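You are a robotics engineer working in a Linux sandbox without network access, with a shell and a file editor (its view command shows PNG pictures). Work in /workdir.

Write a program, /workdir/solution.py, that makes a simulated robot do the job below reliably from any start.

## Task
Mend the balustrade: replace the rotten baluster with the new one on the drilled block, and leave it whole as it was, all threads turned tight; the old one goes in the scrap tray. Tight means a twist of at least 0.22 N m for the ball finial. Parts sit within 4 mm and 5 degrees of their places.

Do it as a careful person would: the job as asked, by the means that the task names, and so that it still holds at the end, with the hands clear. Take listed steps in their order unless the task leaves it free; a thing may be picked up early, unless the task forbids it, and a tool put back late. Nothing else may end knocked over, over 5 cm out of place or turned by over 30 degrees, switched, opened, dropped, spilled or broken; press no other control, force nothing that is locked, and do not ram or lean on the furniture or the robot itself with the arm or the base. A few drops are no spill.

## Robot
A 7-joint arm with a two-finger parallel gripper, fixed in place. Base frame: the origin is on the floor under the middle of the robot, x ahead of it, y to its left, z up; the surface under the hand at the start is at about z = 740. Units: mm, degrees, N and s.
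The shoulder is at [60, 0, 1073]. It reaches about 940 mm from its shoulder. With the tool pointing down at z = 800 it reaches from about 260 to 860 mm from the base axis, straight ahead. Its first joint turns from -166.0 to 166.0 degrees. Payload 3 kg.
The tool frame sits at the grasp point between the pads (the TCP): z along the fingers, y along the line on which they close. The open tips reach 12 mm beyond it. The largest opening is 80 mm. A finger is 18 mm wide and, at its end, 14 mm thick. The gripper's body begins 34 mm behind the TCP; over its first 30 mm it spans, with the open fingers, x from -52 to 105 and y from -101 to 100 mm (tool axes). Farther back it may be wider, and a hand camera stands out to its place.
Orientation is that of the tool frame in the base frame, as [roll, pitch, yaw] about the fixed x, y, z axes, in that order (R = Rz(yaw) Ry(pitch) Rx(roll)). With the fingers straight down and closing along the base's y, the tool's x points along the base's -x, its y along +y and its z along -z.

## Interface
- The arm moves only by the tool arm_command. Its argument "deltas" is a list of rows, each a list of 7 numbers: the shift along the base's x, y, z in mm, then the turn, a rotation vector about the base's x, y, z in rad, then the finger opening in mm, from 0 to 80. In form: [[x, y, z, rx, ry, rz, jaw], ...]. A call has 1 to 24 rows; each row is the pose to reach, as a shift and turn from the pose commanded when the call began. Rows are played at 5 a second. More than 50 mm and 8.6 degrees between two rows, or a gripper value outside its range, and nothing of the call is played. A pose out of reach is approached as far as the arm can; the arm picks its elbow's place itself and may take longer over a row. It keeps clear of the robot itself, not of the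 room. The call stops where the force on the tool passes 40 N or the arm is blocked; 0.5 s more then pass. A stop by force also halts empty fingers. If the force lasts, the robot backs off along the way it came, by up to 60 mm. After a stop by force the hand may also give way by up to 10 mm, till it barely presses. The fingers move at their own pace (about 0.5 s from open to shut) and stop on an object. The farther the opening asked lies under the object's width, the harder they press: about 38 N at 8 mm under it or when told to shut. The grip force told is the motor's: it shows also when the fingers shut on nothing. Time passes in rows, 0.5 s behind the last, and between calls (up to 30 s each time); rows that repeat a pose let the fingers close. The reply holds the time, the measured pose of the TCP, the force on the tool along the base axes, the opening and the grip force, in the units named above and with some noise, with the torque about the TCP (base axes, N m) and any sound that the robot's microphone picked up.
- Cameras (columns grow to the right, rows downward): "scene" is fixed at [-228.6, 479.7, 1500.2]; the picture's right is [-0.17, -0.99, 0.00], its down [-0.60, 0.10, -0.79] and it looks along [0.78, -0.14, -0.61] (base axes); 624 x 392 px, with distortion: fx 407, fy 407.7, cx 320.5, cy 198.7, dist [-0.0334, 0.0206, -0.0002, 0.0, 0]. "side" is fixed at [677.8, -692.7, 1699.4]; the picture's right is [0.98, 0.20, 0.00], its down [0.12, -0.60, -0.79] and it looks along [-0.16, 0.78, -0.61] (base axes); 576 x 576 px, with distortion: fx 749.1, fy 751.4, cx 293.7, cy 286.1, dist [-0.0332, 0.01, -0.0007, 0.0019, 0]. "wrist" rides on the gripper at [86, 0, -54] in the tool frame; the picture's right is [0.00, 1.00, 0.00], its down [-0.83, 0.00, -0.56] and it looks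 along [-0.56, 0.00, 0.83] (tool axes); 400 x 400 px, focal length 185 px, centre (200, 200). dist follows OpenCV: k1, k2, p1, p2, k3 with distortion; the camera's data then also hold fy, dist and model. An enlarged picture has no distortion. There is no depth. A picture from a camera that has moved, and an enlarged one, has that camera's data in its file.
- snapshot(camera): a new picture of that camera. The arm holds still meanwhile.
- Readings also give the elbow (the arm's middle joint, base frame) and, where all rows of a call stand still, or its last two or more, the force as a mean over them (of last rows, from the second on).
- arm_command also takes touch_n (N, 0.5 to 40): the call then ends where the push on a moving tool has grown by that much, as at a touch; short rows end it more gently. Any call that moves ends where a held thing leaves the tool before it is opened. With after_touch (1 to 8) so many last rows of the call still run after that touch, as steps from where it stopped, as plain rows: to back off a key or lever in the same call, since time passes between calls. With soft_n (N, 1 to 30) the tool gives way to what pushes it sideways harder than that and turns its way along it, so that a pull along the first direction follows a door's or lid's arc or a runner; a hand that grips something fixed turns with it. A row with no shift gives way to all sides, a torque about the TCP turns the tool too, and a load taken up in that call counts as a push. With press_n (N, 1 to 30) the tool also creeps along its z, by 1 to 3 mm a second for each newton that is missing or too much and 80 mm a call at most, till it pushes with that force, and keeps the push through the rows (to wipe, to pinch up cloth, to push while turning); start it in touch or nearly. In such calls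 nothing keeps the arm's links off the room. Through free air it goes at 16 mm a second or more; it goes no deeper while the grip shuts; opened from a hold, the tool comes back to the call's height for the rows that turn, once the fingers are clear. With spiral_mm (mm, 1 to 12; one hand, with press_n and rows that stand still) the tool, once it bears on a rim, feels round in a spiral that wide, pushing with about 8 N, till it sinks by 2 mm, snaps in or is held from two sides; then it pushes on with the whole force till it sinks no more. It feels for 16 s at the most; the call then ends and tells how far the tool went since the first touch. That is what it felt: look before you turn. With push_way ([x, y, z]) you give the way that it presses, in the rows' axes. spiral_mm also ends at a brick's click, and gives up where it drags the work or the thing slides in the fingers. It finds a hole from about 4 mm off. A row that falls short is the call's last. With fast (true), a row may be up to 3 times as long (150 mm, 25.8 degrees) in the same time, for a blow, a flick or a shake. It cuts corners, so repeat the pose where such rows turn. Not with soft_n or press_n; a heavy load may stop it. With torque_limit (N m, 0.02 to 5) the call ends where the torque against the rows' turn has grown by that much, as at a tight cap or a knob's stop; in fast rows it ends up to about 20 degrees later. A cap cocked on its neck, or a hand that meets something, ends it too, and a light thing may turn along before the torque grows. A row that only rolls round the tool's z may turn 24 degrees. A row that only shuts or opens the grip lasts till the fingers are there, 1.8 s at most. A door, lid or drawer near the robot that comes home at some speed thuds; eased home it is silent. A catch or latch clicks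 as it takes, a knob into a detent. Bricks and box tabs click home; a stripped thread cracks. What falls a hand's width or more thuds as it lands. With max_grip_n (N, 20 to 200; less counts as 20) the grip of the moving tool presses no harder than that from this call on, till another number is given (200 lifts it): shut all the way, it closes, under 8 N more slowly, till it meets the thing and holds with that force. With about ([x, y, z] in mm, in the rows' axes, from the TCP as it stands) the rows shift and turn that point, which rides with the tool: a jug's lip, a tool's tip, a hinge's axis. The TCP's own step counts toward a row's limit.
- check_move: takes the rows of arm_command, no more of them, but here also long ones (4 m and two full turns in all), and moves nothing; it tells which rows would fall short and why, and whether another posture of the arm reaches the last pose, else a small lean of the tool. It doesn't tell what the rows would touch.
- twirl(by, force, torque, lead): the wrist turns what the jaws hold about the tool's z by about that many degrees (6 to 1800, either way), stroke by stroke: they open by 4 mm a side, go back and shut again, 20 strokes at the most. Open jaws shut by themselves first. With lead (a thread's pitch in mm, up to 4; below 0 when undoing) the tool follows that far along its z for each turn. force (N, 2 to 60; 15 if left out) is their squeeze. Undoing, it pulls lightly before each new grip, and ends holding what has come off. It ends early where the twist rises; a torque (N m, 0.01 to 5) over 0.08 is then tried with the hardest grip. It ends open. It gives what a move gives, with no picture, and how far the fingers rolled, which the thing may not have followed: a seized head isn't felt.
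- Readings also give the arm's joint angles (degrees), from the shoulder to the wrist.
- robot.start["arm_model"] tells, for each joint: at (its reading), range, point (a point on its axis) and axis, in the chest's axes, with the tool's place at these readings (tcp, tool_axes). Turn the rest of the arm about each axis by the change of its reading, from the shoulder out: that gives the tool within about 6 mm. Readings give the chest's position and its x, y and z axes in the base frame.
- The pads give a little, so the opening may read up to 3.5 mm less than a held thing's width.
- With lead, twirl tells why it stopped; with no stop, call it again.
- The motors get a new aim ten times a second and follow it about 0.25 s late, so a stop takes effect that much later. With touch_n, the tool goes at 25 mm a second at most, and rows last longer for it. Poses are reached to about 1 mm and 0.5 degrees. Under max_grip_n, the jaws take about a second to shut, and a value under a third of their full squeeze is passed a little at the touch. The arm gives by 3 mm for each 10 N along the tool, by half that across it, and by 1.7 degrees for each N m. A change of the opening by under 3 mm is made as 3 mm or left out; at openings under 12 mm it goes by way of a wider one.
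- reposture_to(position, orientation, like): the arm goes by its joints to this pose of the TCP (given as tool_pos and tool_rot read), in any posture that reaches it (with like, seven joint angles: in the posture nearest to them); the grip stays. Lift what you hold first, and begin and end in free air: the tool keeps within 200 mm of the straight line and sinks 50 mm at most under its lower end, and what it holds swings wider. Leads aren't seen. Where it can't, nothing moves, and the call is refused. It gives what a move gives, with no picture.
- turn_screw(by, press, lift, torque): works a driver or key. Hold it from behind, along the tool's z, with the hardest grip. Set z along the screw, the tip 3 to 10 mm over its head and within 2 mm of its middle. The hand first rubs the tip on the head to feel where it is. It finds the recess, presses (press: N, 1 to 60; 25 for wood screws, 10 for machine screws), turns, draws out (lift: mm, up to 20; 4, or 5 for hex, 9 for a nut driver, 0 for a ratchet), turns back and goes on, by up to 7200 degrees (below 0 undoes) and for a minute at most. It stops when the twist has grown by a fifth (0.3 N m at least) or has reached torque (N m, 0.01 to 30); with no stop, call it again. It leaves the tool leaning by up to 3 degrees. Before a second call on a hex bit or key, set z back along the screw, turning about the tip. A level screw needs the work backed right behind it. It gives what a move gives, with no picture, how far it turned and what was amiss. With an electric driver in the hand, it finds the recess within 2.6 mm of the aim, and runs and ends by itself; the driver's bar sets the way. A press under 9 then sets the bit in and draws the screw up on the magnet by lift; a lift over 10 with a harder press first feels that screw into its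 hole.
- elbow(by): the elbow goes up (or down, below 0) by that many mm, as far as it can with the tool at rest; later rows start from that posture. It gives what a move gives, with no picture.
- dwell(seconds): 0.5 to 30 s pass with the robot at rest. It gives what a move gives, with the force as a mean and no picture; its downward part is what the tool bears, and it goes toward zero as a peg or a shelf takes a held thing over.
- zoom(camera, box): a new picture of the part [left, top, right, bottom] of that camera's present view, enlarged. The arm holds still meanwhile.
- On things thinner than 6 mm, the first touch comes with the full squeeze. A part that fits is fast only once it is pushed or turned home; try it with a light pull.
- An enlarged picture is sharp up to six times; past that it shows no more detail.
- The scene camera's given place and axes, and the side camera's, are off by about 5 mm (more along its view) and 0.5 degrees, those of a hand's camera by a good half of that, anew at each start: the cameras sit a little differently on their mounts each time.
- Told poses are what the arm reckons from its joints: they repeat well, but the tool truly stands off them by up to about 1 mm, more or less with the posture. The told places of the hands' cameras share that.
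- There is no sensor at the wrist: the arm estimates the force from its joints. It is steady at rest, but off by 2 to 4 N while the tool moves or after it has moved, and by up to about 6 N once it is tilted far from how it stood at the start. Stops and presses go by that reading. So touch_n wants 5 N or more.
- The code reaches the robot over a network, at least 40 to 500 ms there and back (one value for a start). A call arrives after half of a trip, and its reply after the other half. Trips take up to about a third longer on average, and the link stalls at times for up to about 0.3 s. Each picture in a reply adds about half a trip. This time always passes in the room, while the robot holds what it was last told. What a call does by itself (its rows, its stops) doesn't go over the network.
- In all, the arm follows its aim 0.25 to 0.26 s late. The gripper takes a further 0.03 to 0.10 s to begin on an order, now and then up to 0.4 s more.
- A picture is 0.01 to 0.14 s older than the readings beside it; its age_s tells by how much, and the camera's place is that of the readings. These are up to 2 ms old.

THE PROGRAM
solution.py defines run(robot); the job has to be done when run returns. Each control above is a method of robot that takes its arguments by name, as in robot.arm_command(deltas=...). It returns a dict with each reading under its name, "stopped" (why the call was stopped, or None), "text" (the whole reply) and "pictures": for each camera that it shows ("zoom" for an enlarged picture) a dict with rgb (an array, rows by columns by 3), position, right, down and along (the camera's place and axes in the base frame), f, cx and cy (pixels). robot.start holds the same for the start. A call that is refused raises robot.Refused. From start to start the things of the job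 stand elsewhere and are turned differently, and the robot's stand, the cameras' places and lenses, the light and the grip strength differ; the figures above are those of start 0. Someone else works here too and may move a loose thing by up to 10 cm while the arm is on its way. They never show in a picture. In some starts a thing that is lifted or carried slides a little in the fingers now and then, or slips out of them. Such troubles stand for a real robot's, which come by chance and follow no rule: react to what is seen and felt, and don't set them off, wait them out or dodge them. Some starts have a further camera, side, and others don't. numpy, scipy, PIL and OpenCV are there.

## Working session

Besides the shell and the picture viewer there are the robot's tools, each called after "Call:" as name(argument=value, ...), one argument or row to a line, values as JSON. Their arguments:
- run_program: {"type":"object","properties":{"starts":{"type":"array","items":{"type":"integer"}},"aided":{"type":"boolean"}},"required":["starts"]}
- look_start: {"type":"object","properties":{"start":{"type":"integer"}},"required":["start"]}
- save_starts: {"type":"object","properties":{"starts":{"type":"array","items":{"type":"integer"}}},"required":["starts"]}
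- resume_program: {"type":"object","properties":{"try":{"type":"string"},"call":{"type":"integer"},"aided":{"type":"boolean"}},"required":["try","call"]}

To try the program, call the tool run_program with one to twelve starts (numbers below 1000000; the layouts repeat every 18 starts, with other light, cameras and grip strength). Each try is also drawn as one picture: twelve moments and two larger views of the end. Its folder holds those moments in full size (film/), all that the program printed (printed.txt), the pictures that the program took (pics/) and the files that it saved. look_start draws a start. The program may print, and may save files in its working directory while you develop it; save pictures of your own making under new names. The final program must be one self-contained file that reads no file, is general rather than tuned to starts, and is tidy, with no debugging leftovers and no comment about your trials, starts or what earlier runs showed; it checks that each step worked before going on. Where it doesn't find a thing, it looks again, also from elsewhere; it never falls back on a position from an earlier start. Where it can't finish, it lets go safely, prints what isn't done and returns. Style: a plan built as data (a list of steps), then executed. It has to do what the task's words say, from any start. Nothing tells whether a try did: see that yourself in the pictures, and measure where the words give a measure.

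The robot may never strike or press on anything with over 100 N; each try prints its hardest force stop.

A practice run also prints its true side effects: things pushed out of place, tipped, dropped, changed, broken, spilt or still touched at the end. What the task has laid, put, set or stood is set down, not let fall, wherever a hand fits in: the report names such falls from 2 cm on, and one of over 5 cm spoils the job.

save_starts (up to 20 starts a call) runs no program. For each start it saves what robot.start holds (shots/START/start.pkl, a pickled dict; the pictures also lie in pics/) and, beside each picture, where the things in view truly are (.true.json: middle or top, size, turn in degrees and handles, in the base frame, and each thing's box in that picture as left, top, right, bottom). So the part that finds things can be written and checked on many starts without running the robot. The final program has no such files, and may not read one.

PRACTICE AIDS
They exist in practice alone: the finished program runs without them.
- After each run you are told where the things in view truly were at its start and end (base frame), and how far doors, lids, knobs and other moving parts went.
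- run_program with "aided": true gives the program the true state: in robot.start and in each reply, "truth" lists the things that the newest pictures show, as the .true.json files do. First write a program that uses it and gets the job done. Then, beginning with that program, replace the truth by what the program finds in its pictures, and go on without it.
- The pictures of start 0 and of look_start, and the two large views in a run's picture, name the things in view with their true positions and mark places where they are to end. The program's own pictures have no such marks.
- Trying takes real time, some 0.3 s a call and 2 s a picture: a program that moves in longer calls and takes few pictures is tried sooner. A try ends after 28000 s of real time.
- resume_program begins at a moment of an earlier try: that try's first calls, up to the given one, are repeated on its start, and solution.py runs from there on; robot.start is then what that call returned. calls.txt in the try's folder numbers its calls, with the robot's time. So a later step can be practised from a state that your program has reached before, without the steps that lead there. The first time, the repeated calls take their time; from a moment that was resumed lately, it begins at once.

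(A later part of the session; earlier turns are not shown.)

```bash
cd /workdir; cat dev/e3.py; tail -42 runs/005_start17/printed.txt | cut -c1-190; grep -n "def show" -A8 dev/base.py
```

```text
def extra(r): return [l for l in r['text'].split('\n') if not l.startswith(('tool_','chest','elbow','joint','ft_','torque:','gripper','clock','mean'))]
def run(robot):
    A=Arm(robot); A.jaw=26
    def fin(): 
        t=[t for t in A.things('ball finial') if t['centre'][0]<500][0]; return t['centre'],t['yaw'],t['tilt']
    c=A.p.copy(); y1=A.state()[0]
    c[2]=984; A.go(c,y1,(0,0),step=10)
    for k in range(7):
        A.rel([0,0,-1]); print('dn',A.p,A.F[2],fin()[0][2])
    tot=0
    def turn(a,n,**kw):
        nonlocal tot
        r=A.take(robot.arm_command(deltas=[[0,0,-1.25*a/360*(i+1)/n,0,0,-math.radians(a*(i+1)/n),26] for i in range(n)],**kw)); tot+=a
        print(tot,A.p[2],A.F[2],A.T[2],round(A.state()[0],1),fin(),extra(r))
    for k in range(7):
        if k==0:
            for j in range(3): turn(90,4)
            z0=A.p[2]; A.rel([0,0,3],2); print('  pull',round(A.p[2]-z0,1),A.F[2]); A.rel([0,0,-3],2)
        else: turn(270,12,torque_limit=0.25)
        c[2]=A.p[2]
        A.grip(46,1); A.go(c,y1,(0,0),46,astep=22); A.grip(26,1)
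    for k in range(40):
        turn(10 if abs(A.T[2])<0.2 else 4,2)
        if abs(A.T[2])>1.3: break
1620 970.7 1.3 0.04 -59.6 ([397.0, 287.0, 967.0], 137.0, 0) []
1890 970.1 1.1 0.02 -60.0 ([397.0, 287.0, 966.0], -134.0, 0) []
1900 969.9 1.7 0.01 201.3 ([397.0, 287.0, 966.0], -144.0, 0) []
1910 969.9 1.3 0.14 191.2 ([397.0, 287.0, 966.0], -154.0, 0) []
1920 969.8 1.5 -0.04 181.3 ([397.0, 287.0, 966.0], -164.0, 0) []
1930 969.8 -0.3 0.08 171.1 ([397.0, 287.0, 965.0], -174.0, 0) []
1940 969.8 -0.9 -0.06 161.3 ([397.0, 287.0, 965.0], 176.0, 0) []
1950 969.7 0.7 0.09 151.1 ([397.0, 287.0, 965.0], 166.0, 0) []
1960 969.7 0.3 0.03 141.1 ([397.0, 287.0, 965.0], 156.0, 0) []
1970 969.7 1.9 0.13 131.1 ([398.0, 287.0, 965.0], 146.0, 0) []
1980 969.4 0.5 0.12 121.1 ([398.0, 287.0, 965.0], 136.0, 0) []
1990 969.4 0.7 0.1 111.1 ([398.0, 287.0, 965.0], 126.0, 0) []
2000 969.4 0.5 0.06 100.9 ([398.0, 287.0, 965.0], 116.0, 0) []
2010 969.4 0.5 0.11 91.2 ([398.0, 287.0, 965.0], 106.0, 0) []
2020 969.3 3.1 0.14 81.0 ([398.0, 287.0, 965.0], 96.0, 0) []
2030 969.2 0.8 0.1 71.2 ([397.0, 287.0, 965.0], 86.0, 0) []
2040 969.2 0.7 -0.03 61.0 ([398.0, 287.0, 965.0], 76.0, 0) []
2050 969.2 -0.3 0.1 51.2 ([398.0, 287.0, 965.0], 66.0, 0) []
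2060 969.2 -0.1 0.04 41.3 ([398.0, 287.0, 965.0], 56.0, 0) []
2070 969.1 -0.3 0.0 30.9 ([398.0, 287.0, 965.0], 46.0, 0) []
2080 969.1 0.7 -0.02 21.2 ([398.0, 287.0, 965.0], 36.0, 0) []
2090 969.1 -0.5 0.15 11.1 ([398.0, 287.0, 965.0], 26.0, 0) []
2100 969.1 0.8 0.06 1.1 ([398.0, 287.0, 965.0], 16.0, 0) []
2110 969.0 1.0 0.08 -8.8 ([398.0, 287.0, 965.0], 6.0, 0) []
2120 969.0 -0.6 0.04 -18.8 ([398.0, 287.0, 965.0], -4.0, 0) []
2130 969.0 0.6 0.13 -28.9 ([398.0, 287.0, 965.0], -14.0, 0) []
2140 968.9 -0.6 0.07 -38.7 ([398.0, 287.0, 965.0], -24.0, 0) []
2150 968.9 -0.5 0.18 -48.9 ([398.0, 286.0, 965.0], -34.0, 0) []
2160 968.9 1.7 0.3 -58.7 ([398.0, 287.0, 965.0], -44.0, 0) []
2164 968.9 -0.9 0.44 -62.5 ([398.0, 287.0, 965.0], -47.0, 0) []
2168 968.9 0.8 0.54 -66.2 ([398.0, 287.0, 965.0], -51.0, 0) []
2172 969.0 1.1 0.62 -69.9 ([398.0, 287.0, 965.0], -54.0, 0) []
2176 969.1 0.0 0.57 -74.0 ([398.0, 287.0, 965.0], -57.0, 0) []
2180 969.3 0.9 0.71 -77.7 ([399.0, 288.0, 965.0], -60.0, 0) []
2184 969.4 0.1 0.85 -81.6 ([399.0, 288.0, 965.0], -63.0, 0) []
2188 969.3 1.3 0.69 -85.9 ([399.0, 288.0, 965.0], -64.0, 0) []
2192 969.4 -0.9 0.53 -90.0 ([399.0, 289.0, 965.0], -65.0, 0) []
2196 969.4 1.5 0.39 -93.8 ([399.0, 290.0, 965.0], -65.0, 0) []
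2200 969.4 0.9 0.43 -98.2 ([400.0, 291.0, 965.0], -66.0, 0) []
2204 969.2 0.0 0.37 -102.4 ([400.0, 292.0, 965.0], -66.0, 0) []
2208 969.3 1.0 0.18 -106.4 ([401.0, 292.0, 965.0], -66.0, 0) []
2218 969.1 1.2 0.64 -115.9 ([402.0, 295.0, 965.0], -67.0, 0) []
39:    def show(s,tag='',*names):
40-        print(tag,'t',s.last['clock'],'p',s.p,'err',np.round(s.p-s.cp,1),'F',s.F,'T',s.T,'w',s.w,s.last['gripper_force'],s.last.get('sound',''),
41-          *[(t.get('centre'),t['yaw'],t.get('tilt')) for t in getattr(s,'truth',[]) if t['name'] in names])
42-    def things(s,name): return [t for t in s.truth if t['name']==name]
43-    def pic(s,tag,box=None,camera='wrist'):
44-        r=s.r.zoom(camera=camera,box=box) if box else s.r.snapshot(camera=camera)
45-        pic=r['pictures']['zoom' if box else camera]
46-        pickle.dump(dict(pic=pic,p=s.p,R=s.R,w=s.w,truth=r.get('truth'),camera=camera),open(f'v{s.n:03d}_{tag}.pkl','wb')); s.n+=1
47-        return pic
```

```bash
cd /workdir && ls && wc -l src/*.py && cat dev/mk.sh && cat src/10_geometry.py src/20_parts.py
```

```text
dev
pics
runs
shots
solution.py
src
start0
  253 src/10_geometry.py
   79 src/20_parts.py
  206 src/30_vision.py
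  103 src/40_search.py
  221 src/50_arm.py
  207 src/60_job.py
  356 src/70_skills.py
  139 src/90_plan.py
 1564 total
# mk.sh [final] | mk.sh RUNDIR FIRSTSTEP ENDSTEP
cd /workdir
if [ "$1" = final ]; then cat src/[1-9]*.py > solution.py; else cat src/[1-9]*.py dev/debug.py > solution.py; fi
if [ -n "$2" ]; then d=$(ls -d /workdir/runs/$1*); echo "_RESUME = ('$d', $2, $3)" >> solution.py; basename $d; grep -m1 "== $2 " $d/log.txt; fi
python3 -c "import solution"; rm -rf __pycache__
import functools
import math

import cv2
import numpy as np
from scipy import ndimage
from scipy.spatial import cKDTree
from scipy.spatial.transform import Rotation

# ---------------------------------------------------------------- geometry

UP = np.array([0.0, 0.0, 1.0])
TOOL_DOWN = np.diag([-1.0, 1.0, -1.0])
SHOULDER = np.array([60.0, 0.0, 1073.0])
BENCH_Z = 740.0


def vec(*xyz):
    return np.array(xyz, float)


def unit(v):
    return v / max(np.linalg.norm(v), 1e-9)


def wrap(angle, middle=0.0, period=360.0):
    return (angle - middle + period / 2) % period - period / 2 + middle


def heading(angle):
    return vec(math.cos(math.radians(angle)), math.sin(math.radians(angle)), 0)


def bearing(v):
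    return math.degrees(math.atan2(v[1], v[0]))


def azimuth(point):
    return bearing(point - SHOULDER)


def around_robot(side, radius, z=BENCH_Z):
    return SHOULDER * [1, 1, 0] + radius * heading(side) + z * UP


def turn(rotvec):
    return Rotation.from_rotvec(rotvec).as_matrix()


def yawed(angle):
    return turn(UP * math.radians(angle))


def swing(a, b):
    """The smallest rotation that takes direction a to direction b."""
    axis = np.cross(a, b)
    return turn(unit(axis) * math.atan2(np.linalg.norm(axis), a @ b))


def angle_between(a, b):
    return math.degrees(math.atan2(np.linalg.norm(np.cross(a, b)), a @ b))


class Box:
    """A block with rounded edges."""

    def __init__(self, low, high, rounding=0.5):
        self.low, self.high, self.rounding = vec(*low), vec(*high), rounding

    def edges(self, eye, spacing):
        middle, half = (self.low + self.high) / 2, (self.high - self.low) / 2
        core = half - self.rounding
        eye, axes, found = eye - middle, np.eye(3), []
        for k in range(3):
            i, j = (k + 1) % 3, (k + 2) % 3
            count = max(2, int(2 * half[k] / spacing))
            run = np.outer(np.linspace(-1, 1, count) * max(core[k] - 2, 0), axes[k])
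            for si in (-1, 1):
                for sj in (-1, 1):
                    facing = int(si * eye[i] > half[i]) + int(sj * eye[j] > half[j])
                    if facing == 0:
                        continue
                    corner = si * core[i] * axes[i] + sj * core[j] * axes[j]
                    out = unit(si * axes[i] + sj * axes[j])
                    if facing == 1:
                        normal = unit(np.cross(axes[k], eye - corner))
                        out = normal * np.sign(normal @ out)
                    weight = 1.0 if facing == 1 else 0.5 / max(1.0, self.rounding)
                    found.append(edge_rows(middle + corner + self.rounding * out + run, axes[k], weight))
        return found

    def blocks(self, points, eye):
        inset = 0.3 + 0.35 * self.rounding
        ray = eye - points
        ray[np.abs(ray) < 1e-9] = 1e-9
        a, b = (self.low + inset - points) / ray, (self.high - inset - points) / ray
        enter, leave = np.minimum(a, b).max(1), np.maximum(a, b).min(1)
        return (leave > np.maximum(enter, 0)) & (enter < 1)

    def distance(self, points):
        """How far points lie outside the block; below zero inside it."""
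        out = np.maximum(self.low - points, points - self.high)
        return np.linalg.norm(np.maximum(out, 0), axis=1) + np.minimum(out.max(1), 0)

    def fill(self, spacing):
        lines = [np.linspace(a, b, int((b - a) / spacing) + 2) for a, b in zip(self.low, self.high)]
        return np.stack(np.meshgrid(*lines), -1).reshape(-1, 3)


class Pan(Box):
    """A shallow open box; it hides nothing that lies in it."""

    def blocks(self, points, eye):
        return np.zeros(len(points), bool)


class Lathe:
    """A turned solid about an upright axis; the profile lists (radius, height) from the foot up."""

    def __init__(self, profile, x=0.0):
        self.profile, self.origin = np.array(profile, float), vec(x, 0, 0)

    def edges(self, eye, spacing):
        eye = eye - self.origin
        rho, towards = math.hypot(eye[0], eye[1]) + 1e-9, math.atan2(eye[1], eye[0])
        rings = np.vstack([[0, self.profile[0, 1]], self.profile, [0, self.profile[-1, 1]]])
        steps = np.diff(rings, axis=0)
        lengths = np.linalg.norm(steps, axis=1)
        normals = np.c_[steps[:, 1], -steps[:, 0]] / lengths[:, None]
        found = []
        for (r, z), (dr, dz), (nr, nz), length in zip(rings, steps, normals, lengths):
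            cosine = (r - nz * (eye[2] - z) / nr) / rho if nr > 1e-6 else 2
            if abs(cosine) < 1:
                count = max(1, round(length / spacing))
                s = (np.arange(count) + 0.5) / count
                for phi in (towards + math.acos(cosine), towards - math.acos(cosine)):
                    out = vec(math.cos(phi), math.sin(phi), 0)
                    points = np.outer(r + s * dr, out) + np.outer(z + s * dz, UP)
                    found.append(edge_rows(self.origin + points, unit(dr * out + dz * UP), 1.0))
        for (r, z), below, above in zip(rings[1:-1], normals, normals[1:]):
            if below[0] * above[1] - below[1] * above[0] <= 0:
                continue
            phi = np.linspace(0, 2 * math.pi, max(10, int(2 * math.pi * r / spacing)), endpoint=False)
            seen = sum((n[0] * (rho * np.cos(phi) - r) + n[1] * (eye[2] - z) > 0) * 1 for n in (below, above))
            weight = np.where(seen == 1, 1.0, np.where((seen == 2) & (below @ above < 0.4), 0.5, 0.0))
            found.append(circle_rows(self.origin + z * UP, r, phi + towards, weight)[weight > 0])
        return found

    def blocks(self, points, eye):
        start, ray = points - self.origin, eye - points
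        a = (ray[:, :2] ** 2).sum(1) + 1e-9
        b = (ray[:, :2] * start[:, :2]).sum(1)
        root = b * b - a * ((start[:, :2] ** 2).sum(1) - self.profile[:, 0].max() ** 2)
        hit = np.zeros(len(points), bool)
        near = np.flatnonzero(root > 0)
        ends = np.clip((-b[near, None] + np.sqrt(root[near, None]) * [-1, 1]) / a[near, None], 0, 1)
        s = ends[:, :1] + np.diff(ends) * np.linspace(0, 1, 24)
        path = start[near, None] + s[..., None] * ray[near, None]
        radius = np.interp(path[..., 2], self.profile[:, 1], self.profile[:, 0], left=0, right=0)
        inside = (path[..., 2] > self.profile[0, 1] + 0.2) & (path[..., 2] < self.profile[-1, 1] - 0.2)
        hit[near] = (inside & (np.hypot(path[..., 0], path[..., 1]) < radius - 0.3)).any(1)
        return hit

    def fill(self, spacing):
        heights = np.linspace(self.profile[0, 1], self.profile[-1, 1], int(np.ptp(self.profile[:, 1]) / spacing) + 2)
        radii = np.interp(heights, self.profile[:, 1], self.profile[:, 0])
        ring = np.array([heading(a) for a in range(0, 360, 45)] + [vec(0, 0, 0)])
        return self.origin + np.concatenate([r * ring + z * UP for r, z in zip(radii, heights)])


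class Bound(Lathe):
    """A rough hull of a thing whose outline is not used."""

    def edges(self, eye, spacing):
        return []


class Hole:
    """The mouth of a drilled hole in a face that looks up (side 1) or down (side -1)."""

    def __init__(self, x, z, radius, side=1):
        self.centre, self.radius, self.side = vec(x, 0, z), radius, side

    def edges(self, eye, spacing):
        if (eye[2] - self.centre[2]) * self.side <= 0:
            return []
        return [circle_rows(self.centre, self.radius, np.linspace(0, 2 * math.pi, 20, endpoint=False), 1.0)]

    def blocks(self, points, eye):
        return np.zeros(len(points), bool)

    def fill(self, spacing):
        return self.centre[None]


def edge_rows(points, tangents, weights):
    """Edge samples as rows of point, tangent and weight."""
    rows = np.empty((len(points), 7))
    rows[:, :3], rows[:, 3:6], rows[:, 6] = points, tangents, weights
    return rows


def circle_rows(centre, radius, phi, weights):
    c, s = np.cos(phi), np.sin(phi)
    return edge_rows(centre + radius * np.c_[c, s, 0 * c], np.c_[-s, c, 0 * c], weights)


class Body:
    """A rigid thing: solids in its own frame, with that frame's origin and axes in the base frame."""

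    def __init__(self, name, solids, origin=(0, 0, 0), axes=None, tint="wood"):
        self.name, self.solids, self.tint = name, solids, tint
        self.origin, self.axes = vec(*origin), np.eye(3) if axes is None else axes

    def at(self, origin, axes):
        return Body(self.name, self.solids, origin, axes, self.tint)

    def world(self, local):
        return self.origin + np.asarray(local, float) @ self.axes.T

    def local(self, world):
        return (world - self.origin) @ self.axes

    def pose(self):
        return self.origin.copy(), self.axes.copy()

    def put(self, origin, axes):
        self.origin, self.axes = origin.copy(), axes.copy()

    def yaw(self):
        return bearing(self.axes[:, 0])

    def tilt(self):
        return angle_between(self.axes[:, 2], UP)

    def edges(self, eye, spacing):
        eye = self.local(eye)
        rows = np.vstack([np.zeros((0, 7))] + [e for s in self.solids for e in s.edges(eye, spacing)])
        return edge_rows(self.world(rows[:, :3]), rows[:, 3:6] @ self.axes.T, rows[:, 6])

    def blocks(self, points, eye):
        points, eye = self.local(points), self.local(eye)
        return np.any([s.blocks(points, eye) for s in self.solids], axis=0)

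    def fill(self, spacing):
        return self.world(np.vstack([s.fill(spacing) for s in self.solids]))


def move_together(bodies, pivot, shift, rotation):
    for body in bodies:
        body.put(pivot + shift + rotation @ (body.origin - pivot), rotation @ body.axes)


# ---------------------------------------------------------------- the parts (mm)

STUD_X = (-135.0, 135.0)
SOCKET_X = (-81.0, -27.0, 27.0, 81.0)
SILL_TOP, POST_TOP, STUD_TOP = 36.0, 166.0, 211.0
SHOULDER_Z, TIP_Z = 65.0, 77.5          # a baluster's shoulders and tenon tips, from its middle
FINIAL_FOOT = 28.6                      # from the middle of the ball down to the finial's foot
THREAD_PITCH, THREAD_DEPTH = 1.25, 7.5
BLOCK_TOP, TRAY_FLOOR = 24.0, 4.0
HALF_TURN = np.arange(0, 180, 7.5)

HALF_BALUSTER = [(11.2, 1.2), (10.5, 2.6), (7, 6.4), (8.2, 16), (13, 41), (12.3, 47.4), (8.2, 53.2), (11.4, 56.2),
                 (11.4, SHOULDER_Z), (6.1, SHOULDER_Z + 0.01), (6.1, 71), (5.4, 73.5), (3.5, TIP_Z)]


class Kind:
    """A sort of part: its solids, and how it is gripped.

    foot: from its origin down to where it stands; grip: from its origin up to the grip;
    width: between the pads; opening: of the fingers on their way to it; depth: of its seat.
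    """

    def __init__(self, solids, tint="wood", foot=0.0, grip=0.0, width=0.0, opening=0.0, depth=0.0):
        self.solids, self.tint = solids, tint
        self.foot, self.grip, self.width, self.opening, self.depth = foot, grip, width, opening, depth
        self.round = isinstance(solids[0], Lathe)
        points = np.vstack([solid.fill(5) for solid in solids])
        self.hull = Box(points.min(0), points.max(0))


STUDS = {x: Lathe([(4, POST_TOP), (4, STUD_TOP - 2), (2.9, STUD_TOP)], x) for x in STUD_X}
SOCKETS = {x: Hole(x, SILL_TOP, 6.5) for x in SOCKET_X}
SILL = Kind([Box((-165, -42.5, 0), (165, 42.5, SILL_TOP)), *STUDS.values(), *SOCKETS.values()]
            + [Box((x - 17, -17, SILL_TOP), (x + 17, 17, POST_TOP)) for x in STUD_X])
BALUSTER = Kind([Lathe([(r, -z) for r, z in HALF_BALUSTER[::-1]] + HALF_BALUSTER)],
                foot=TIP_Z, grip=51, width=24.5, opening=42, depth=12.5)
DRILLED_RAIL = Kind([Box((-160, -19, -7), (160, 19, 7))]
                    + [Hole(x, 7, 5) for x in STUD_X] + [Hole(x, 7, 6.5) for x in SOCKET_X],
                    foot=7, grip=8, width=38, opening=62, depth=45)
HANDRAIL = Kind([Box((-172.5, -25, -11), (172.5, 25, 11), 2.0)] + [Hole(x, 11, 5) for x in STUD_X],
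                foot=11, grip=4, width=50, opening=74, depth=31)
FINIAL = Kind([Lathe([(15, -FINIAL_FOOT), (15, -23.8), (7.5, -17.1), (8.2, -14.8), (13.5, -10.2), (16.7, -3.1),
                      (17, 2.9), (13.7, 11.2), (8, 15.6), (2.3, 17.1)])],
              foot=FINIAL_FOOT, width=33.5, opening=52, depth=2)
BLOCK = Kind([Bound([(48, 0), (48, BLOCK_TOP)])], tint="grey")
TRAY = Kind([Pan((-59, -104, 0), (59, 104, 29), 1.5)], tint="red")


class Part(Body):
    """A thing of the job.

    base is the part that carries it and home its place on the sill; slack is how many degrees a finial is undone.
    """

    def __init__(self, name, kind, home=None):
        super().__init__(name, kind.solids, tint=kind.tint)
        self.kind, self.home, self.base, self.slack = kind, home, None, 0.0

    def set_on(self, base, place):
        self.base = base
        self.put(base.world(place), base.axes)

    def rests(self):
        """The ways in which the part can rest on a level top: its origin's height, its axes, and its turns."""
        hull = self.kind.hull
        upright = [] if self.kind is BALUSTER else [(self.kind.foot, np.eye(3), [0.0] if self.kind.round else HALF_TURN)]
        roll = math.radians(86 if self.kind is FINIAL else 90)
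        return upright + [(hull.high[1], turn([roll, 0, 0]), 2 * HALF_TURN if self.kind is FINIAL else HALF_TURN)]

    def grip_point(self):
        return self.world(self.kind.grip * UP)

    def guides(self):
        """The studs or the socket that the part goes onto."""
        if not self.kind.round:
            return list(STUDS.values())
        return [{**STUDS, **SOCKETS}[self.home[0]]]
```

```bash
cd /workdir && cat src/50_arm.py
```

```text
# ---------------------------------------------------------------- the arm

MAX_STRETCH = 706.0


class Trouble(Exception):
    """A step did not work out."""


class Pose:
    """A place of the tool. At zero angles the fingers point down; lean tips them along the yaw."""

    def __init__(self, position, yaw, lean=0.0, roll=0.0):
        self.position, self.yaw, self.lean, self.roll = vec(*position), yaw, lean, roll
        self.angles = vec(yaw, lean, roll)
        self.axes = Rotation.from_euler("ZYX", [yaw, -lean, roll], degrees=True).as_matrix() @ TOOL_DOWN

    @staticmethod
    def of(position, axes, near_yaw=None):
        """The pose with these axes; of its yaws, the one within the wrist's range or nearest near_yaw."""
        yaw, pitch, roll = Rotation.from_matrix(axes @ TOOL_DOWN).as_euler("ZYX", degrees=True)
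        return Pose(position, wrap(yaw, azimuth(position) + 45 if near_yaw is None else near_yaw), -pitch, roll)

    def shifted(self, shift):
        return Pose(self.position + shift, *self.angles)

    def backed(self, distance):
        return self.shifted(-distance * self.axes[:, 2])

    def line_to(self, goal, step, angle_step=8.0):
        shift, change = goal.position - self.position, goal.angles - self.angles
        count = max(1, math.ceil(np.linalg.norm(shift) / step), math.ceil(np.linalg.norm(change) / angle_step))
        return [Pose(self.position + t * shift, *(self.angles + t * change)) for t in np.arange(1, count + 1) / count]

    def wrist(self):
        """The middle of the wrist, and the way from the tool's axis to it."""
        along = self.axes[:, 2]
        behind = self.position - 207 * along
        inward = unit(np.cross(along, np.cross(SHOULDER - behind, along)))
        return behind + 88 * inward, inward

    def stretch(self):
        return np.linalg.norm(self.wrist()[0] - SHOULDER)

    def forearm(self):
        """The forearm's direction, with the elbow up."""
        span = self.wrist()[0] - SHOULDER
        length = np.linalg.norm(span)
        dip = math.acos(np.clip((392.8 ** 2 + length ** 2 - 326.6 ** 2) / (2 * 392.8 * length), -1, 1)) + 0.21
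        return turn(dip * unit(np.cross(UP, span))) @ span / length

    def strain(self):
        """0 where the arm takes this pose with ease; it grows near the limits of its joints."""
        stretch, forearm = self.stretch(), self.forearm()
        across = unit(np.cross(UP, self.wrist()[0] - SHOULDER))
        bend = math.degrees(math.asin(np.cross(forearm, self.axes[:, 2]) @ across)) if forearm[2] < -0.3 else 90
        twist = abs(self.yaw - azimuth(self.position) - 45)
        return (4 * max(0, stretch - MAX_STRETCH + 4) + max(0, 320 - stretch) + max(0, 10 - bend)
                + 4 * max(0, -15 - bend) + 4 * max(0, twist - 142))

    def within_reach(self):
        """This pose, drawn in or pushed out as far as the arm needs."""
        pose, outward = self, heading(azimuth(self.position))
        for _ in range(100):
            stretch = pose.stretch()
            if 300 <= stretch <= MAX_STRETCH:
                break
            pose = pose.shifted(outward * (5 if stretch < 300 else -5))
        return pose


def finger_boxes(opening, sizes):
    return [Box((-x, min(side * (opening / 2 + y) for y in ys), z0), (x, max(side * (opening / 2 + y) for y in ys), z1))
            for side in (-1, 1) for x, ys, (z0, z1) in sizes]


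def hand_in_view(position, axes, opening):
    """What of the gripper hides things from its own camera."""
    fingers = finger_boxes(opening, [(11, (-1.5, 16), (-14, 14)), (13, (3, 24), (-24, -5)), (14, (8, 34), (-40, -16))])
    return Body("hand", [Box((-40, -110, -110), (17, 110, -33))] + fingers, position, axes)


def arm_bodies(pose, opening):
    """Fingers, gripper with camera, wrist and forearm as blocks, to keep them clear of things."""
    (wrist, inward), forearm, along = pose.wrist(), pose.forearm(), pose.axes[:, 2]
    across = unit(np.cross(UP, forearm))
    fingers = finger_boxes(opening, [(9, (0, 14), (-18, 12)), (11, (0, 24), (-34, -18))])
    gripper = [Box((-52, -101, -110), (35, 101, -34)), Box((30, -30, -100), (108, 30, -34)),
               Box((-70, -70, -260), (70, 70, -110))]
    return [Body("fingers", fingers, pose.position, pose.axes), Body("gripper", gripper, pose.position, pose.axes),
            Body("wrist", [Box((-130, -125, -60), (55, 125, 55))], wrist, np.c_[inward, np.cross(along, inward), along]),
            Body("forearm", [Box((-250, -125, -55), (0, 125, 55))], wrist,
                 np.c_[forearm, across, np.cross(forearm, across)])]


class Arm:
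    """Moves the tool. aim is the commanded pose, tool the measured one.

    A held part goes with the tool; lost is a part that has slipped out and is still to be found.
    """

    def __init__(self, robot):
        self.robot, self.held, self.hold, self.lost = robot, None, None, None
        self.read(robot.start, azimuth(vec(*robot.start["tool_pos"])) - robot.start["joint angles"][6])
        self.aim, self.jaw = self.tool, self.opening

    def read(self, reply, near_yaw):
        axes = Rotation.from_euler("xyz", reply["tool_rot"], degrees=True).as_matrix()
        self.tool = Pose.of(vec(*reply["tool_pos"]), axes, near_yaw)
        self.force, self.twist, self.opening = vec(*reply["ft_force"]), reply["torque"][2], reply["gripper_width"]
        if self.held:
            self.held.put(*self.carried(self.tool))

    def rows(self, poses):
        return [[*map(float, pose.position - self.aim.position),
                 *map(float, Rotation.from_matrix(pose.axes @ self.aim.axes.T).as_rotvec()), float(self.jaw)]
                for pose in poses]

    def play(self, poses, **options):
        """Go through the poses. Returns why the arm stopped short, or None."""
        for first in range(0, len(poses), 24):
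            part = poses[first:first + 24]
            reply = self.robot.arm_command(deltas=self.rows(part), **options)
            self.read(reply, azimuth(vec(*reply["tool_pos"])) + 45)
            stopped = reply["stopped"]
            off = np.linalg.norm(self.tool.position - part[-1].position)
            if not stopped and (off > 4 + np.linalg.norm(self.force) / 3 or abs(self.tool.yaw - part[-1].yaw) > 4):
                stopped = "the pose was not reached"
            self.aim = self.tool if stopped else part[-1]
            if self.held and (self.opening < self.held.kind.width - 8.8 or "left the tool" in (stopped or "")):
                self.lost, self.held = self.held, None
                raise Trouble(f"the {self.lost.name} slipped out")
            if stopped:
                return stopped
        return None

    def follow(self, poses):
        stopped = self.play(poses)
        if stopped:
            raise Trouble(f"the arm was stopped ({stopped})")

    def move(self, goal, step=20.0, angle_step=8.0):
        self.follow(self.aim.line_to(goal, step, angle_step))

    def feel(self, goal, force=7.0):
        """Move slowly to goal, the last bit slowest. Returns whether something is in the way."""
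        for _ in range(4):
            poses, start = [self.aim] + self.aim.line_to(goal, 8.0, 4.0), self.tool.position
            if not self.play(poses[1:-1] + poses[-2].line_to(goal, 2.0), touch_n=force):
                return False
            if min(np.linalg.norm(self.tool.position - place) for place in (start, goal.position)) < 4:
                break
        return True

    def pull(self, distance):
        """Lift lightly. Returns whether the hand came up with no more than the weight of a part in it."""
        start, weight = self.aim, self.force[2]
        if not self.feel(start.shifted(distance * UP), 9) and self.force[2] > weight - 11:
            return True
        self.feel(start, 12)
        return False

    def set_jaw(self, opening, **options):
        if abs(opening - self.jaw) > 1 or options:
            self.jaw = opening
            self.play([self.aim], **options)

    def take_hold(self, part):
        """From now on the part goes with the tool, as it lies to it now."""
        self.held = part
        self.hold = (part.origin - self.tool.position) @ self.tool.axes, self.tool.axes.T @ part.axes

    def let_go(self, opening):
        self.held = None
        self.set_jaw(opening)

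    def carried(self, pose):
        """Where the held part is with the tool at pose."""
        return pose.position + pose.axes @ self.hold[0], pose.axes @ self.hold[1]

    def pose_for(self, origin, yaw):
        """The pose at about this yaw in which the held part stands upright at origin."""
        axes = Pose(origin, yaw, self.tool.lean).axes
        axes = swing(axes @ self.hold[1][:, 2], UP) @ axes
        return Pose.of(origin - axes @ self.hold[0], axes, yaw)


class Eyes:
    """Takes the pictures."""

    def __init__(self, robot, arm):
        self.robot, self.arm = robot, arm
        self.cameras = {name: Camera() for name in robot.start["pictures"]}
        self.first = [self.view(name, picture) for name, picture in robot.start["pictures"].items()]
        for view in self.first:
            view.camera.learn_bench([view])

    def view(self, name, picture):
        tool = self.arm.tool
        hand = [hand_in_view(tool.position, tool.axes, self.arm.opening)] if name == "wrist" else []
        return View(picture, self.cameras[name], hand)

    def snapshot(self, name):
        return self.view(name, self.robot.snapshot(camera=name)["pictures"][name])

    def close_up(self, bodies):
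        """The wrist camera's picture of the bodies, enlarged as far as they fit."""
        tool = self.arm.tool
        points = np.vstack([body.fill(30) for body in bodies]) - tool.position
        local = (points @ tool.axes - [86, 0, -54]) @ np.array([[0, 1, 0], [-0.83, 0, -0.56], [-0.56, 0, 0.83]]).T
        depth = np.maximum(local[:, 2:], 20)
        pixels, margin = 200 + 185 * local[:, :2] / depth, 185 * 20 / depth
        low, high = np.clip((pixels - margin).min(0), 0, 400), np.clip((pixels + margin).max(0), 0, 400)
        size = int(max(100, *(high - low)))
        if size > 320:
            return self.snapshot("wrist")
        left, top = (int(v) for v in np.clip((low + high - size) / 2, 0, 400 - size))
        reply = self.robot.zoom(camera="wrist", box=[left, top, left + size, top + size])
        return self.view("wrist", reply["pictures"]["zoom"])
```

```bash
cd /workdir && cat src/70_skills.py
```

```text
# ---------------------------------------------------------------- handling the parts

LEANS = (0, 10, 17, 22, 27)


class Handling(Workplace):
    """Taking parts up, setting them down and putting them in their seats."""

    def lean_for(self, *points):
        """The least lean of the tool at which the arm reaches these points."""
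        return min(LEANS, key=lambda lean: lean + sum(Pose(p, azimuth(p), lean).strain() for p in points))

    def facing(self, yaw):
        """A small merit for a yaw at which the camera sees the balusters side by side."""
        return 6 * abs(heading(yaw) @ self.sill.axes[:, 1])

    def grips(self, part, lean):
        point = part.grip_point()
        if part.kind.round:
            return [Pose(point, azimuth(point) + twist, lean) for twist in range(-100, 191, 10)]
        return [Pose.of(point, part.axes @ yawed(flip) @ TOOL_DOWN) for flip in (0, 180)]

    def reach_for(self, part, grips, bonus=lambda pose: 0.0):
        """Bring the open fingers round a part, in the best of the poses that grips() gives for it."""
        arm = self.arm

        def nearest(yaw):
            return min(grips(), key=lambda pose: abs(pose.yaw - yaw))

        for _ in range(5):
            points = self.obstacles([part])
            grip = max(grips(), key=lambda pose: self.worth(pose, points, part.kind.opening) + bonus(pose))
            arm.jaw = part.kind.opening
            lookout = grip.backed(65) if part.kind.round else grip.shifted(150 * UP + 50 * grip.axes[:, 0])
            self.travel(lookout.within_reach())
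            if self.locate(part):
                continue
            grip = nearest(grip.yaw)
            self.travel(grip.backed(42))
            if not arm.feel(grip, 8) and self.confirm([self.eyes.close_up([part])], [part], (2, 2, 0.5, *LEVEL, 1)):
                arm.move(nearest(grip.yaw))
                return
            arm.move(grip.backed(42))
        raise Trouble(f"the fingers did not get round the {part.name}")

    def shut_on(self, part, **options):
        self.arm.set_jaw(part.kind.width - 9.5, **options)
        if abs(self.arm.opening - part.kind.width) > 3.5:
            raise Trouble(f"the fingers did not get hold of the {part.name}")

    def lift(self, part):
        """Draw the gripped part up and out of its seat."""
        tool = self.arm.tool
        across = tool.axes[:, 1]
        part.origin = part.origin - (part.grip_point() - tool.position) @ across * across
        self.arm.take_hold(part)
        base, part.base = part.base, None
        if not self.arm.pull(14 + (part.kind.depth if base else 0)):
            part.base = base
            self.release(part)
            raise Trouble(f"the {part.name} does not come away")

    def take(self, part, lean=0, bonus=lambda pose: 0.0):
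        self.reach_for(part, lambda: self.grips(part, lean), bonus)
        self.shut_on(part, max_grip_n=200)
        self.lift(part)

    def check_hold(self, view=None):
        """Look how the held part lies in the fingers now."""
        part, axes = self.arm.held, self.arm.tool.axes
        views = [view or self.eyes.close_up([part])]
        for spread in ((3, 0.5, 3, 0.3, 3, 0.3), (12, 1, 12, 1, 12, 1), (25, 1, 20, 2, 25, 2)):
            if self.confirm(views, [part], spread, axes):
                return self.arm.take_hold(part)
        raise Trouble(f"the {part.name} does not lie in the fingers as it should")

    def release(self, part):
        self.arm.let_go(part.kind.opening)
        self.arm.move(self.arm.aim.backed(45), step=12)

    def best_spot(self, part, lean, reserved):
        """The best free place on the bench for a part, as a stand-in for it and the tool's pose."""
        bench, hull = self.bench, part.kind.hull
        room = np.minimum(bench.room, bench.distance_to(self.besides([part]) + reserved))
        places = bench.grid[::2, ::2][room[::2, ::2] > 30]
        places = places[np.abs(np.linalg.norm((places - SHOULDER)[:, :2], axis=1) - 560) < 190]
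        sides = np.degrees(np.arctan2(*(places - SHOULDER)[:, 1::-1].T))
        spine = np.linspace(-1, 1, 23)[:, None, None] * (hull.high[0] - hull.high[1] / 2) * (not part.kind.round)
        options = []
        for twist in range(-40, 41, 20) if lean else range(-90, 181, 10):
            ways = np.array([heading(side + twist) for side in sides]).reshape(-1, 3)
            margins = room[bench.cells(places + spine * ways)].min(0) - hull.high[1]
            merits = np.minimum(margins, 50) - 0.02 * np.linalg.norm(places - self.sill.origin, axis=1)
            options += [(merit, place, side + twist) for merit, margin, place, side in zip(merits, margins, places, sides)
                        if margin > 12]
        luck = np.random.default_rng(0).uniform(0, 12, len(options))
        options = [options[k] for k in np.argsort([-option[0] for option in options] - luck)[:300]]
        if not options:
            raise Trouble(f"there is no room on the bench for the {part.name}")
        points, best = self.obstacles([part]), (-math.inf,)
        for merit, place, yaw in options:
            pose = Pose(place + (part.kind.foot + part.kind.grip) * UP, yaw, lean)
            if merit + 40 - pose.strain() > best[0]:
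                best = max(best, (merit + self.worth(pose, points, part.kind.opening), place, pose), key=lambda b: b[0])
        return part.at(best[1] + part.kind.foot * UP, yawed(best[2].yaw)), best[2]

    def parking(self, part):
        """A place for the held part that leaves room for the rails still to come off."""
        reserved = []
        for rail in self.things:
            if rail.base is self.sill and not rail.kind.round:
                reserved.append(self.best_spot(rail, 0, reserved)[0])
        return self.best_spot(part, round(self.arm.aim.lean) if part.kind.round else 0, reserved)

    def set_down(self, part):
        """Stand the held part on a free place on the bench."""
        arm = self.arm
        for _ in range(3):
            spot, pose = self.parking(part)
            self.travel(arm.pose_for(spot.origin + 55 * UP, pose.yaw))
            self.check_hold()
            arm.move(arm.pose_for(spot.origin + 50 * UP, pose.yaw))
            arm.feel(arm.pose_for(spot.origin - 2 * UP, pose.yaw), 6)
            if part.origin[2] < spot.origin[2] + 3.5:
                part.put(part.origin * [1, 1, 0] + spot.origin[2] * UP, yawed(part.yaw()))
                return self.release(part)
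            self.bench.room[self.bench.distance_to([spot]) < 20] = 0
            arm.move(arm.aim.shifted(50 * UP))
        raise Trouble(f"the {part.name} could not be set down")

    def sight_guides(self, part, lookout):
        """From lookout(), find exactly where the studs or the socket for the held part are."""
        for _ in range(4):
            self.travel(lookout().within_reach())
            if self.locate(self.sill):
                continue
            guides = Body("guides", part.guides(), *self.sill.pose(), tint="grey")
            spread = (1.5, 1.5, 0.2, 0, 0, 0 if part.kind.round else 0.5)
            if fit([self.eyes.close_up([guides])], [guides], self.things, spread) > GOOD_FIT - 0.15:
                move_together(self.group(self.sill), self.sill.origin, guides.origin - self.sill.origin,
                              guides.axes @ self.sill.axes.T)
            return
        raise Trouble("the balustrade does not stay in its place")

    def hover(self, origin, yaw):
        """Bring the held part exactly to origin."""
        self.travel(self.arm.pose_for(origin, yaw))
        self.check_hold()
        pose = self.arm.pose_for(origin, yaw)
        self.arm.move(pose, angle_step=4)
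        error = (pose.position - self.arm.tool.position) * [1, 1, 0]
        if np.linalg.norm(error) > 0.4:
            self.arm.move(pose.shifted(error))

    def seat_yaw(self, part):
        """The tool's yaw for putting the held baluster or rail in its place."""
        arm, home = self.arm, self.sill.world(part.home)
        if part.kind.round:
            points = self.obstacles([])
            return max(azimuth(home) + np.arange(-100, 191, 10), key=lambda yaw: self.facing(yaw)
                       + self.worth(arm.pose_for(home, yaw), points, part.kind.opening))
        yaw = arm.tool.yaw + self.sill.yaw() - part.yaw()
        yaws = [wrap(yaw + flip, azimuth(home) + 45) for flip in (0, 180)]
        return yaws[0] if arm.pose_for(home, yaws[0]).strain() <= arm.pose_for(home, yaws[1]).strain() + 20 else yaws[1]

    def enter(self, part, rim):
        """Lower the held part 6 mm past the height where it meets its guides. Returns whether it took them all."""
        arm = self.arm
        goal = arm.aim.shifted((rim - 6 - part.origin[2]) * UP)
        poses = arm.aim.line_to(goal.shifted(7 * UP), 3.0)
        for k in range(1, 19):
            sway = 0.0 if part.kind.round else 1.3 * min(1, (18 - k) / 3)
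            poses.append(Pose(goal.position + sway * heading(60 * k) + 7 * (1 - k / 18) * UP,
                              goal.yaw + 0.3 * sway * math.sin(k / 2), goal.lean, goal.roll))
        arm.play(poses, touch_n=12)
        self.check_hold()
        ends = part.world([(0, 0, 0)] if part.kind.round else [(x, 0, 0) for x in STUD_X])
        return ends[:, 2].max() < rim - 2.7

    def seat(self, part):
        """Lower the held baluster or rail into its place on the sill, and let go of it."""
        arm, depth = self.arm, part.kind.depth

        def lookout():
            pose = arm.pose_for(self.sill.world(part.home) + (depth + 25) * UP, self.seat_yaw(part))
            if part.kind.round:
                return pose
            crosswise = pose.yaw + (90 if pose.yaw < azimuth(pose.position) + 45 else -90)
            return Pose(pose.position + 70 * UP + 40 * heading(crosswise), crosswise)

        for offset in (0, 0, 1.5, -1.5):
            self.sight_guides(part, lookout)
            home = self.sill.world(part.home + [offset, 0, 0])
            self.hover(home + (depth + 7) * UP, self.seat_yaw(part))
            start = arm.aim
            if self.enter(part, home[2] + depth):
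                arm.feel(start.shifted(-(depth + 8.5) * UP), 8)
                if part.origin[2] < home[2] + 3.5:
                    part.set_on(self.sill, part.home)
                    return self.release(part)
            if not arm.pull(start.position[2] - arm.aim.position[2]):
                arm.lost = part
                self.release(part)
                raise Trouble(f"the {part.name} is stuck")
        raise Trouble(f"the {part.name} did not go into its place")

    def laying_arc(self, part, way, slope):
        """Poses that set the held baluster's foot down at one end of the tray and lower its head to the other."""
        along = way * self.tray.axes[:, 1]
        foot = self.tray.world((0, 0, TRAY_FLOOR + 2)) + 76 * along
        tip = (part.world(-TIP_Z * UP) - self.arm.tool.position) @ self.arm.tool.axes
        length, lean = math.hypot(tip[0], tip[2]), slope - math.degrees(math.atan2(-tip[0], tip[2]))
        yaw = wrap(bearing(along * np.sign(slope)), azimuth(self.tray.origin) + 45)
        rises = np.linspace(math.radians(90 - abs(slope)), math.asin(29 / length), 12)
        return [Pose(foot + length * (math.sin(rise) * UP - math.cos(rise) * along), yaw, lean)
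                for rise, lean in zip(rises, np.linspace(lean, math.copysign(24, slope), 12))]

    def lay_in_tray(self, part):
        """Lay the held baluster down in the tray; in a light grip it swivels as its foot touches."""
        arm = self.arm
        self.look_from_above(self.tray.origin, 440)
        self.locate(self.tray)
        self.check_hold()
        for _ in range(4):
            points = self.obstacles([self.tray])
            choice = max([(way, slope) for way in (1, -1) for slope in (-40, 40, -30, 30)],
                         key=lambda c: min(self.worth(pose, points) for pose in self.laying_arc(part, *c)[::-3]))
            self.travel(self.laying_arc(part, *choice)[0].shifted(45 * UP))
            if not self.locate(self.tray):
                break
        self.check_hold()
        arc = self.laying_arc(part, *choice)
        arm.feel(arc[0].shifted(6 * UP), 10)
        arm.set_jaw(arm.jaw, max_grip_n=20)
        arm.play(arc, touch_n=14)
        if arm.tool.position[2] > arc[-1].position[2] + 12:
            raise Trouble(f"the {part.name} did not go down into the tray")
        along = choice[0] * self.tray.axes[:, 1]
        part.put(self.tray.world((0, 0, TRAY_FLOOR + 13)), swing(UP, -along))
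        self.release(part)


# ---------------------------------------------------------------- the threads

FREE_AFTER = 360 * THREAD_DEPTH / THREAD_PITCH      # degrees of turn from tight to free
TIGHT = 0.45                                        # N m as the arm reads it, with a margin for its errors


class Threading(Handling):
    """Turning the finials off and on, stroke by stroke, about the upright through the ball."""

    def stroke_range(self, finial):
        """The tool's lean, and the least and greatest yaw of a stroke, at the finial's stud."""
        ball = self.sill.world(finial.home)
        points, side, choices = self.obstacles(self.group(self.sill)), azimuth(ball), []
        for lean in LEANS:
            yaws = side + (np.arange(-80, 81, 5) if lean else np.arange(-100, 191, 5))
            poses = [Pose(ball + 10 * UP, yaw, lean) for yaw in yaws]
            runs, _ = ndimage.label([pose.stretch() <= MAX_STRETCH and self.clearance(pose, points, load=False) > 0
                                     for pose in poses])
            if runs.any():
                run = yaws[runs == 1 + np.argmax(np.bincount(runs)[1:])]
                choices.append((min(np.ptp(run), 120 if lean else 300) - lean, lean, run[0], run[-1]))
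        if not choices or max(choices)[3] - max(choices)[2] < 30:
            raise Trouble(f"the {finial.name} is out of reach")
        return max(choices)[1:]

    def thread_height(self, finial):
        """Where the ball of a finial on its stud is, going by how far it is undone."""
        return self.sill.world(finial.home)[2] + THREAD_PITCH * np.clip(finial.slack, 0, FREE_AFTER) / 360

    def grip_ball(self, finial, yaw, lean):
        self.reach_for(finial, lambda: [Pose(finial.origin * [1, 1, 0] + self.thread_height(finial) * UP, yaw, lean)])

    def stroke(self, finial, yaw, step=22.0, **options):
        """Turn the tool to this yaw about the finial's axis; shut fingers take the finial along its thread."""
        arm = self.arm
        start, slack, shut = arm.aim, finial.slack, arm.jaw < finial.kind.width
        finial.slack = slack + shut * (yaw - start.yaw)
        goal = Pose(finial.origin * [1, 1, 0] + self.thread_height(finial) * UP, yaw, start.lean)
        stopped = arm.play(start.line_to(goal, 5.0, min(step, 8.4 if abs(goal.lean) > 0.5 else 22)), **options)
        finial.slack = slack + shut * (arm.aim.yaw - start.yaw)
        finial.origin = finial.origin * [1, 1, 0] + self.thread_height(finial) * UP
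        return stopped

    def comes_away(self):
        """Pull lightly on the gripped finial: does it follow?"""
        arm = self.arm
        start, height, force = arm.aim, arm.tool.position[2], arm.force[2]
        arm.move(start.shifted(3.2 * UP))
        follows = arm.tool.position[2] > height + 1.5 and arm.force[2] > min(force, 0) - 3.5
        arm.move(start)
        return follows

    def unscrew(self, finial):
        """Turn a finial off its stud and lift it."""
        arm = self.arm
        lean, low, high = self.stroke_range(finial)
        self.grip_ball(finial, low, lean)
        while finial.slack < 2.5 * FREE_AFTER:
            self.shut_on(finial, max_grip_n=200)
            if self.stroke(finial, high):
                raise Trouble(f"the {finial.name} does not turn")
            if finial.slack > FREE_AFTER + 200 and self.comes_away():
                return self.lift(finial)
            arm.set_jaw(finial.kind.opening)
            self.stroke(finial, low)
        raise Trouble(f"the {finial.name} does not come off")

    def start_thread(self, finial, low, high):
        """Set the held finial on its stud and give it a first stroke."""
        arm = self.arm
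        for _ in range(4):
            self.sight_guides(finial, lambda: arm.pose_for(self.sill.world(finial.home) + 35 * UP, high))
            top = self.sill.world(finial.home) + THREAD_DEPTH * UP
            self.hover(top + 8 * UP, high)
            arm.feel(arm.aim.shifted(-9.5 * UP), 8)
            if finial.origin[2] < top[2] + 3:
                ball = top - 1.5 * UP
                count = math.ceil((high - low) / 8)
                arm.play([arm.pose_for(ball - THREAD_PITCH * (high - yaw) / 360 * UP, yaw)
                          for yaw in np.linspace(high, low, count + 1)])
                arm.move(arm.aim.shifted(1.5 * UP))
                if not self.comes_away():
                    arm.let_go(finial.kind.opening)
                    finial.slack = FREE_AFTER - (high - low)
                    finial.set_on(self.sill, finial.home + THREAD_PITCH * finial.slack / 360 * UP)
                    return
            arm.move(arm.aim.shifted(20 * UP))
        raise Trouble(f"the {finial.name} does not take the thread")

    def tighten(self, finial, lean, low, high):
        """Turn a finial that sits on its thread home: fast at first, then slowly till the twist is there."""
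        arm = self.arm
        self.grip_ball(finial, high, lean)
        while finial.slack > -1500:
            idle = arm.twist
            self.shut_on(finial, max_grip_n=200)
            while arm.aim.yaw > low + 4:
                fast, start = finial.slack > 450, arm.aim.yaw
                yaw = max(low, start - (finial.slack - 440 if fast else 115))
                self.stroke(finial, yaw, 22 if fast else 5, torque_limit=0.25)
                while 0.2 < arm.twist - idle < TIGHT and arm.aim.yaw > low - 6:
                    self.stroke(finial, arm.aim.yaw - 3)
                if arm.twist - idle >= TIGHT:
                    finial.slack = 0.0
                    finial.set_on(self.sill, finial.home)
                    return self.release(finial)
                finial.slack -= max(0, 5 - start + arm.aim.yaw)
                if finial.slack < -1500:
                    break
            arm.set_jaw(finial.kind.opening)
            self.stroke(finial, high)
        raise Trouble(f"the {finial.name} does not get tight")
```

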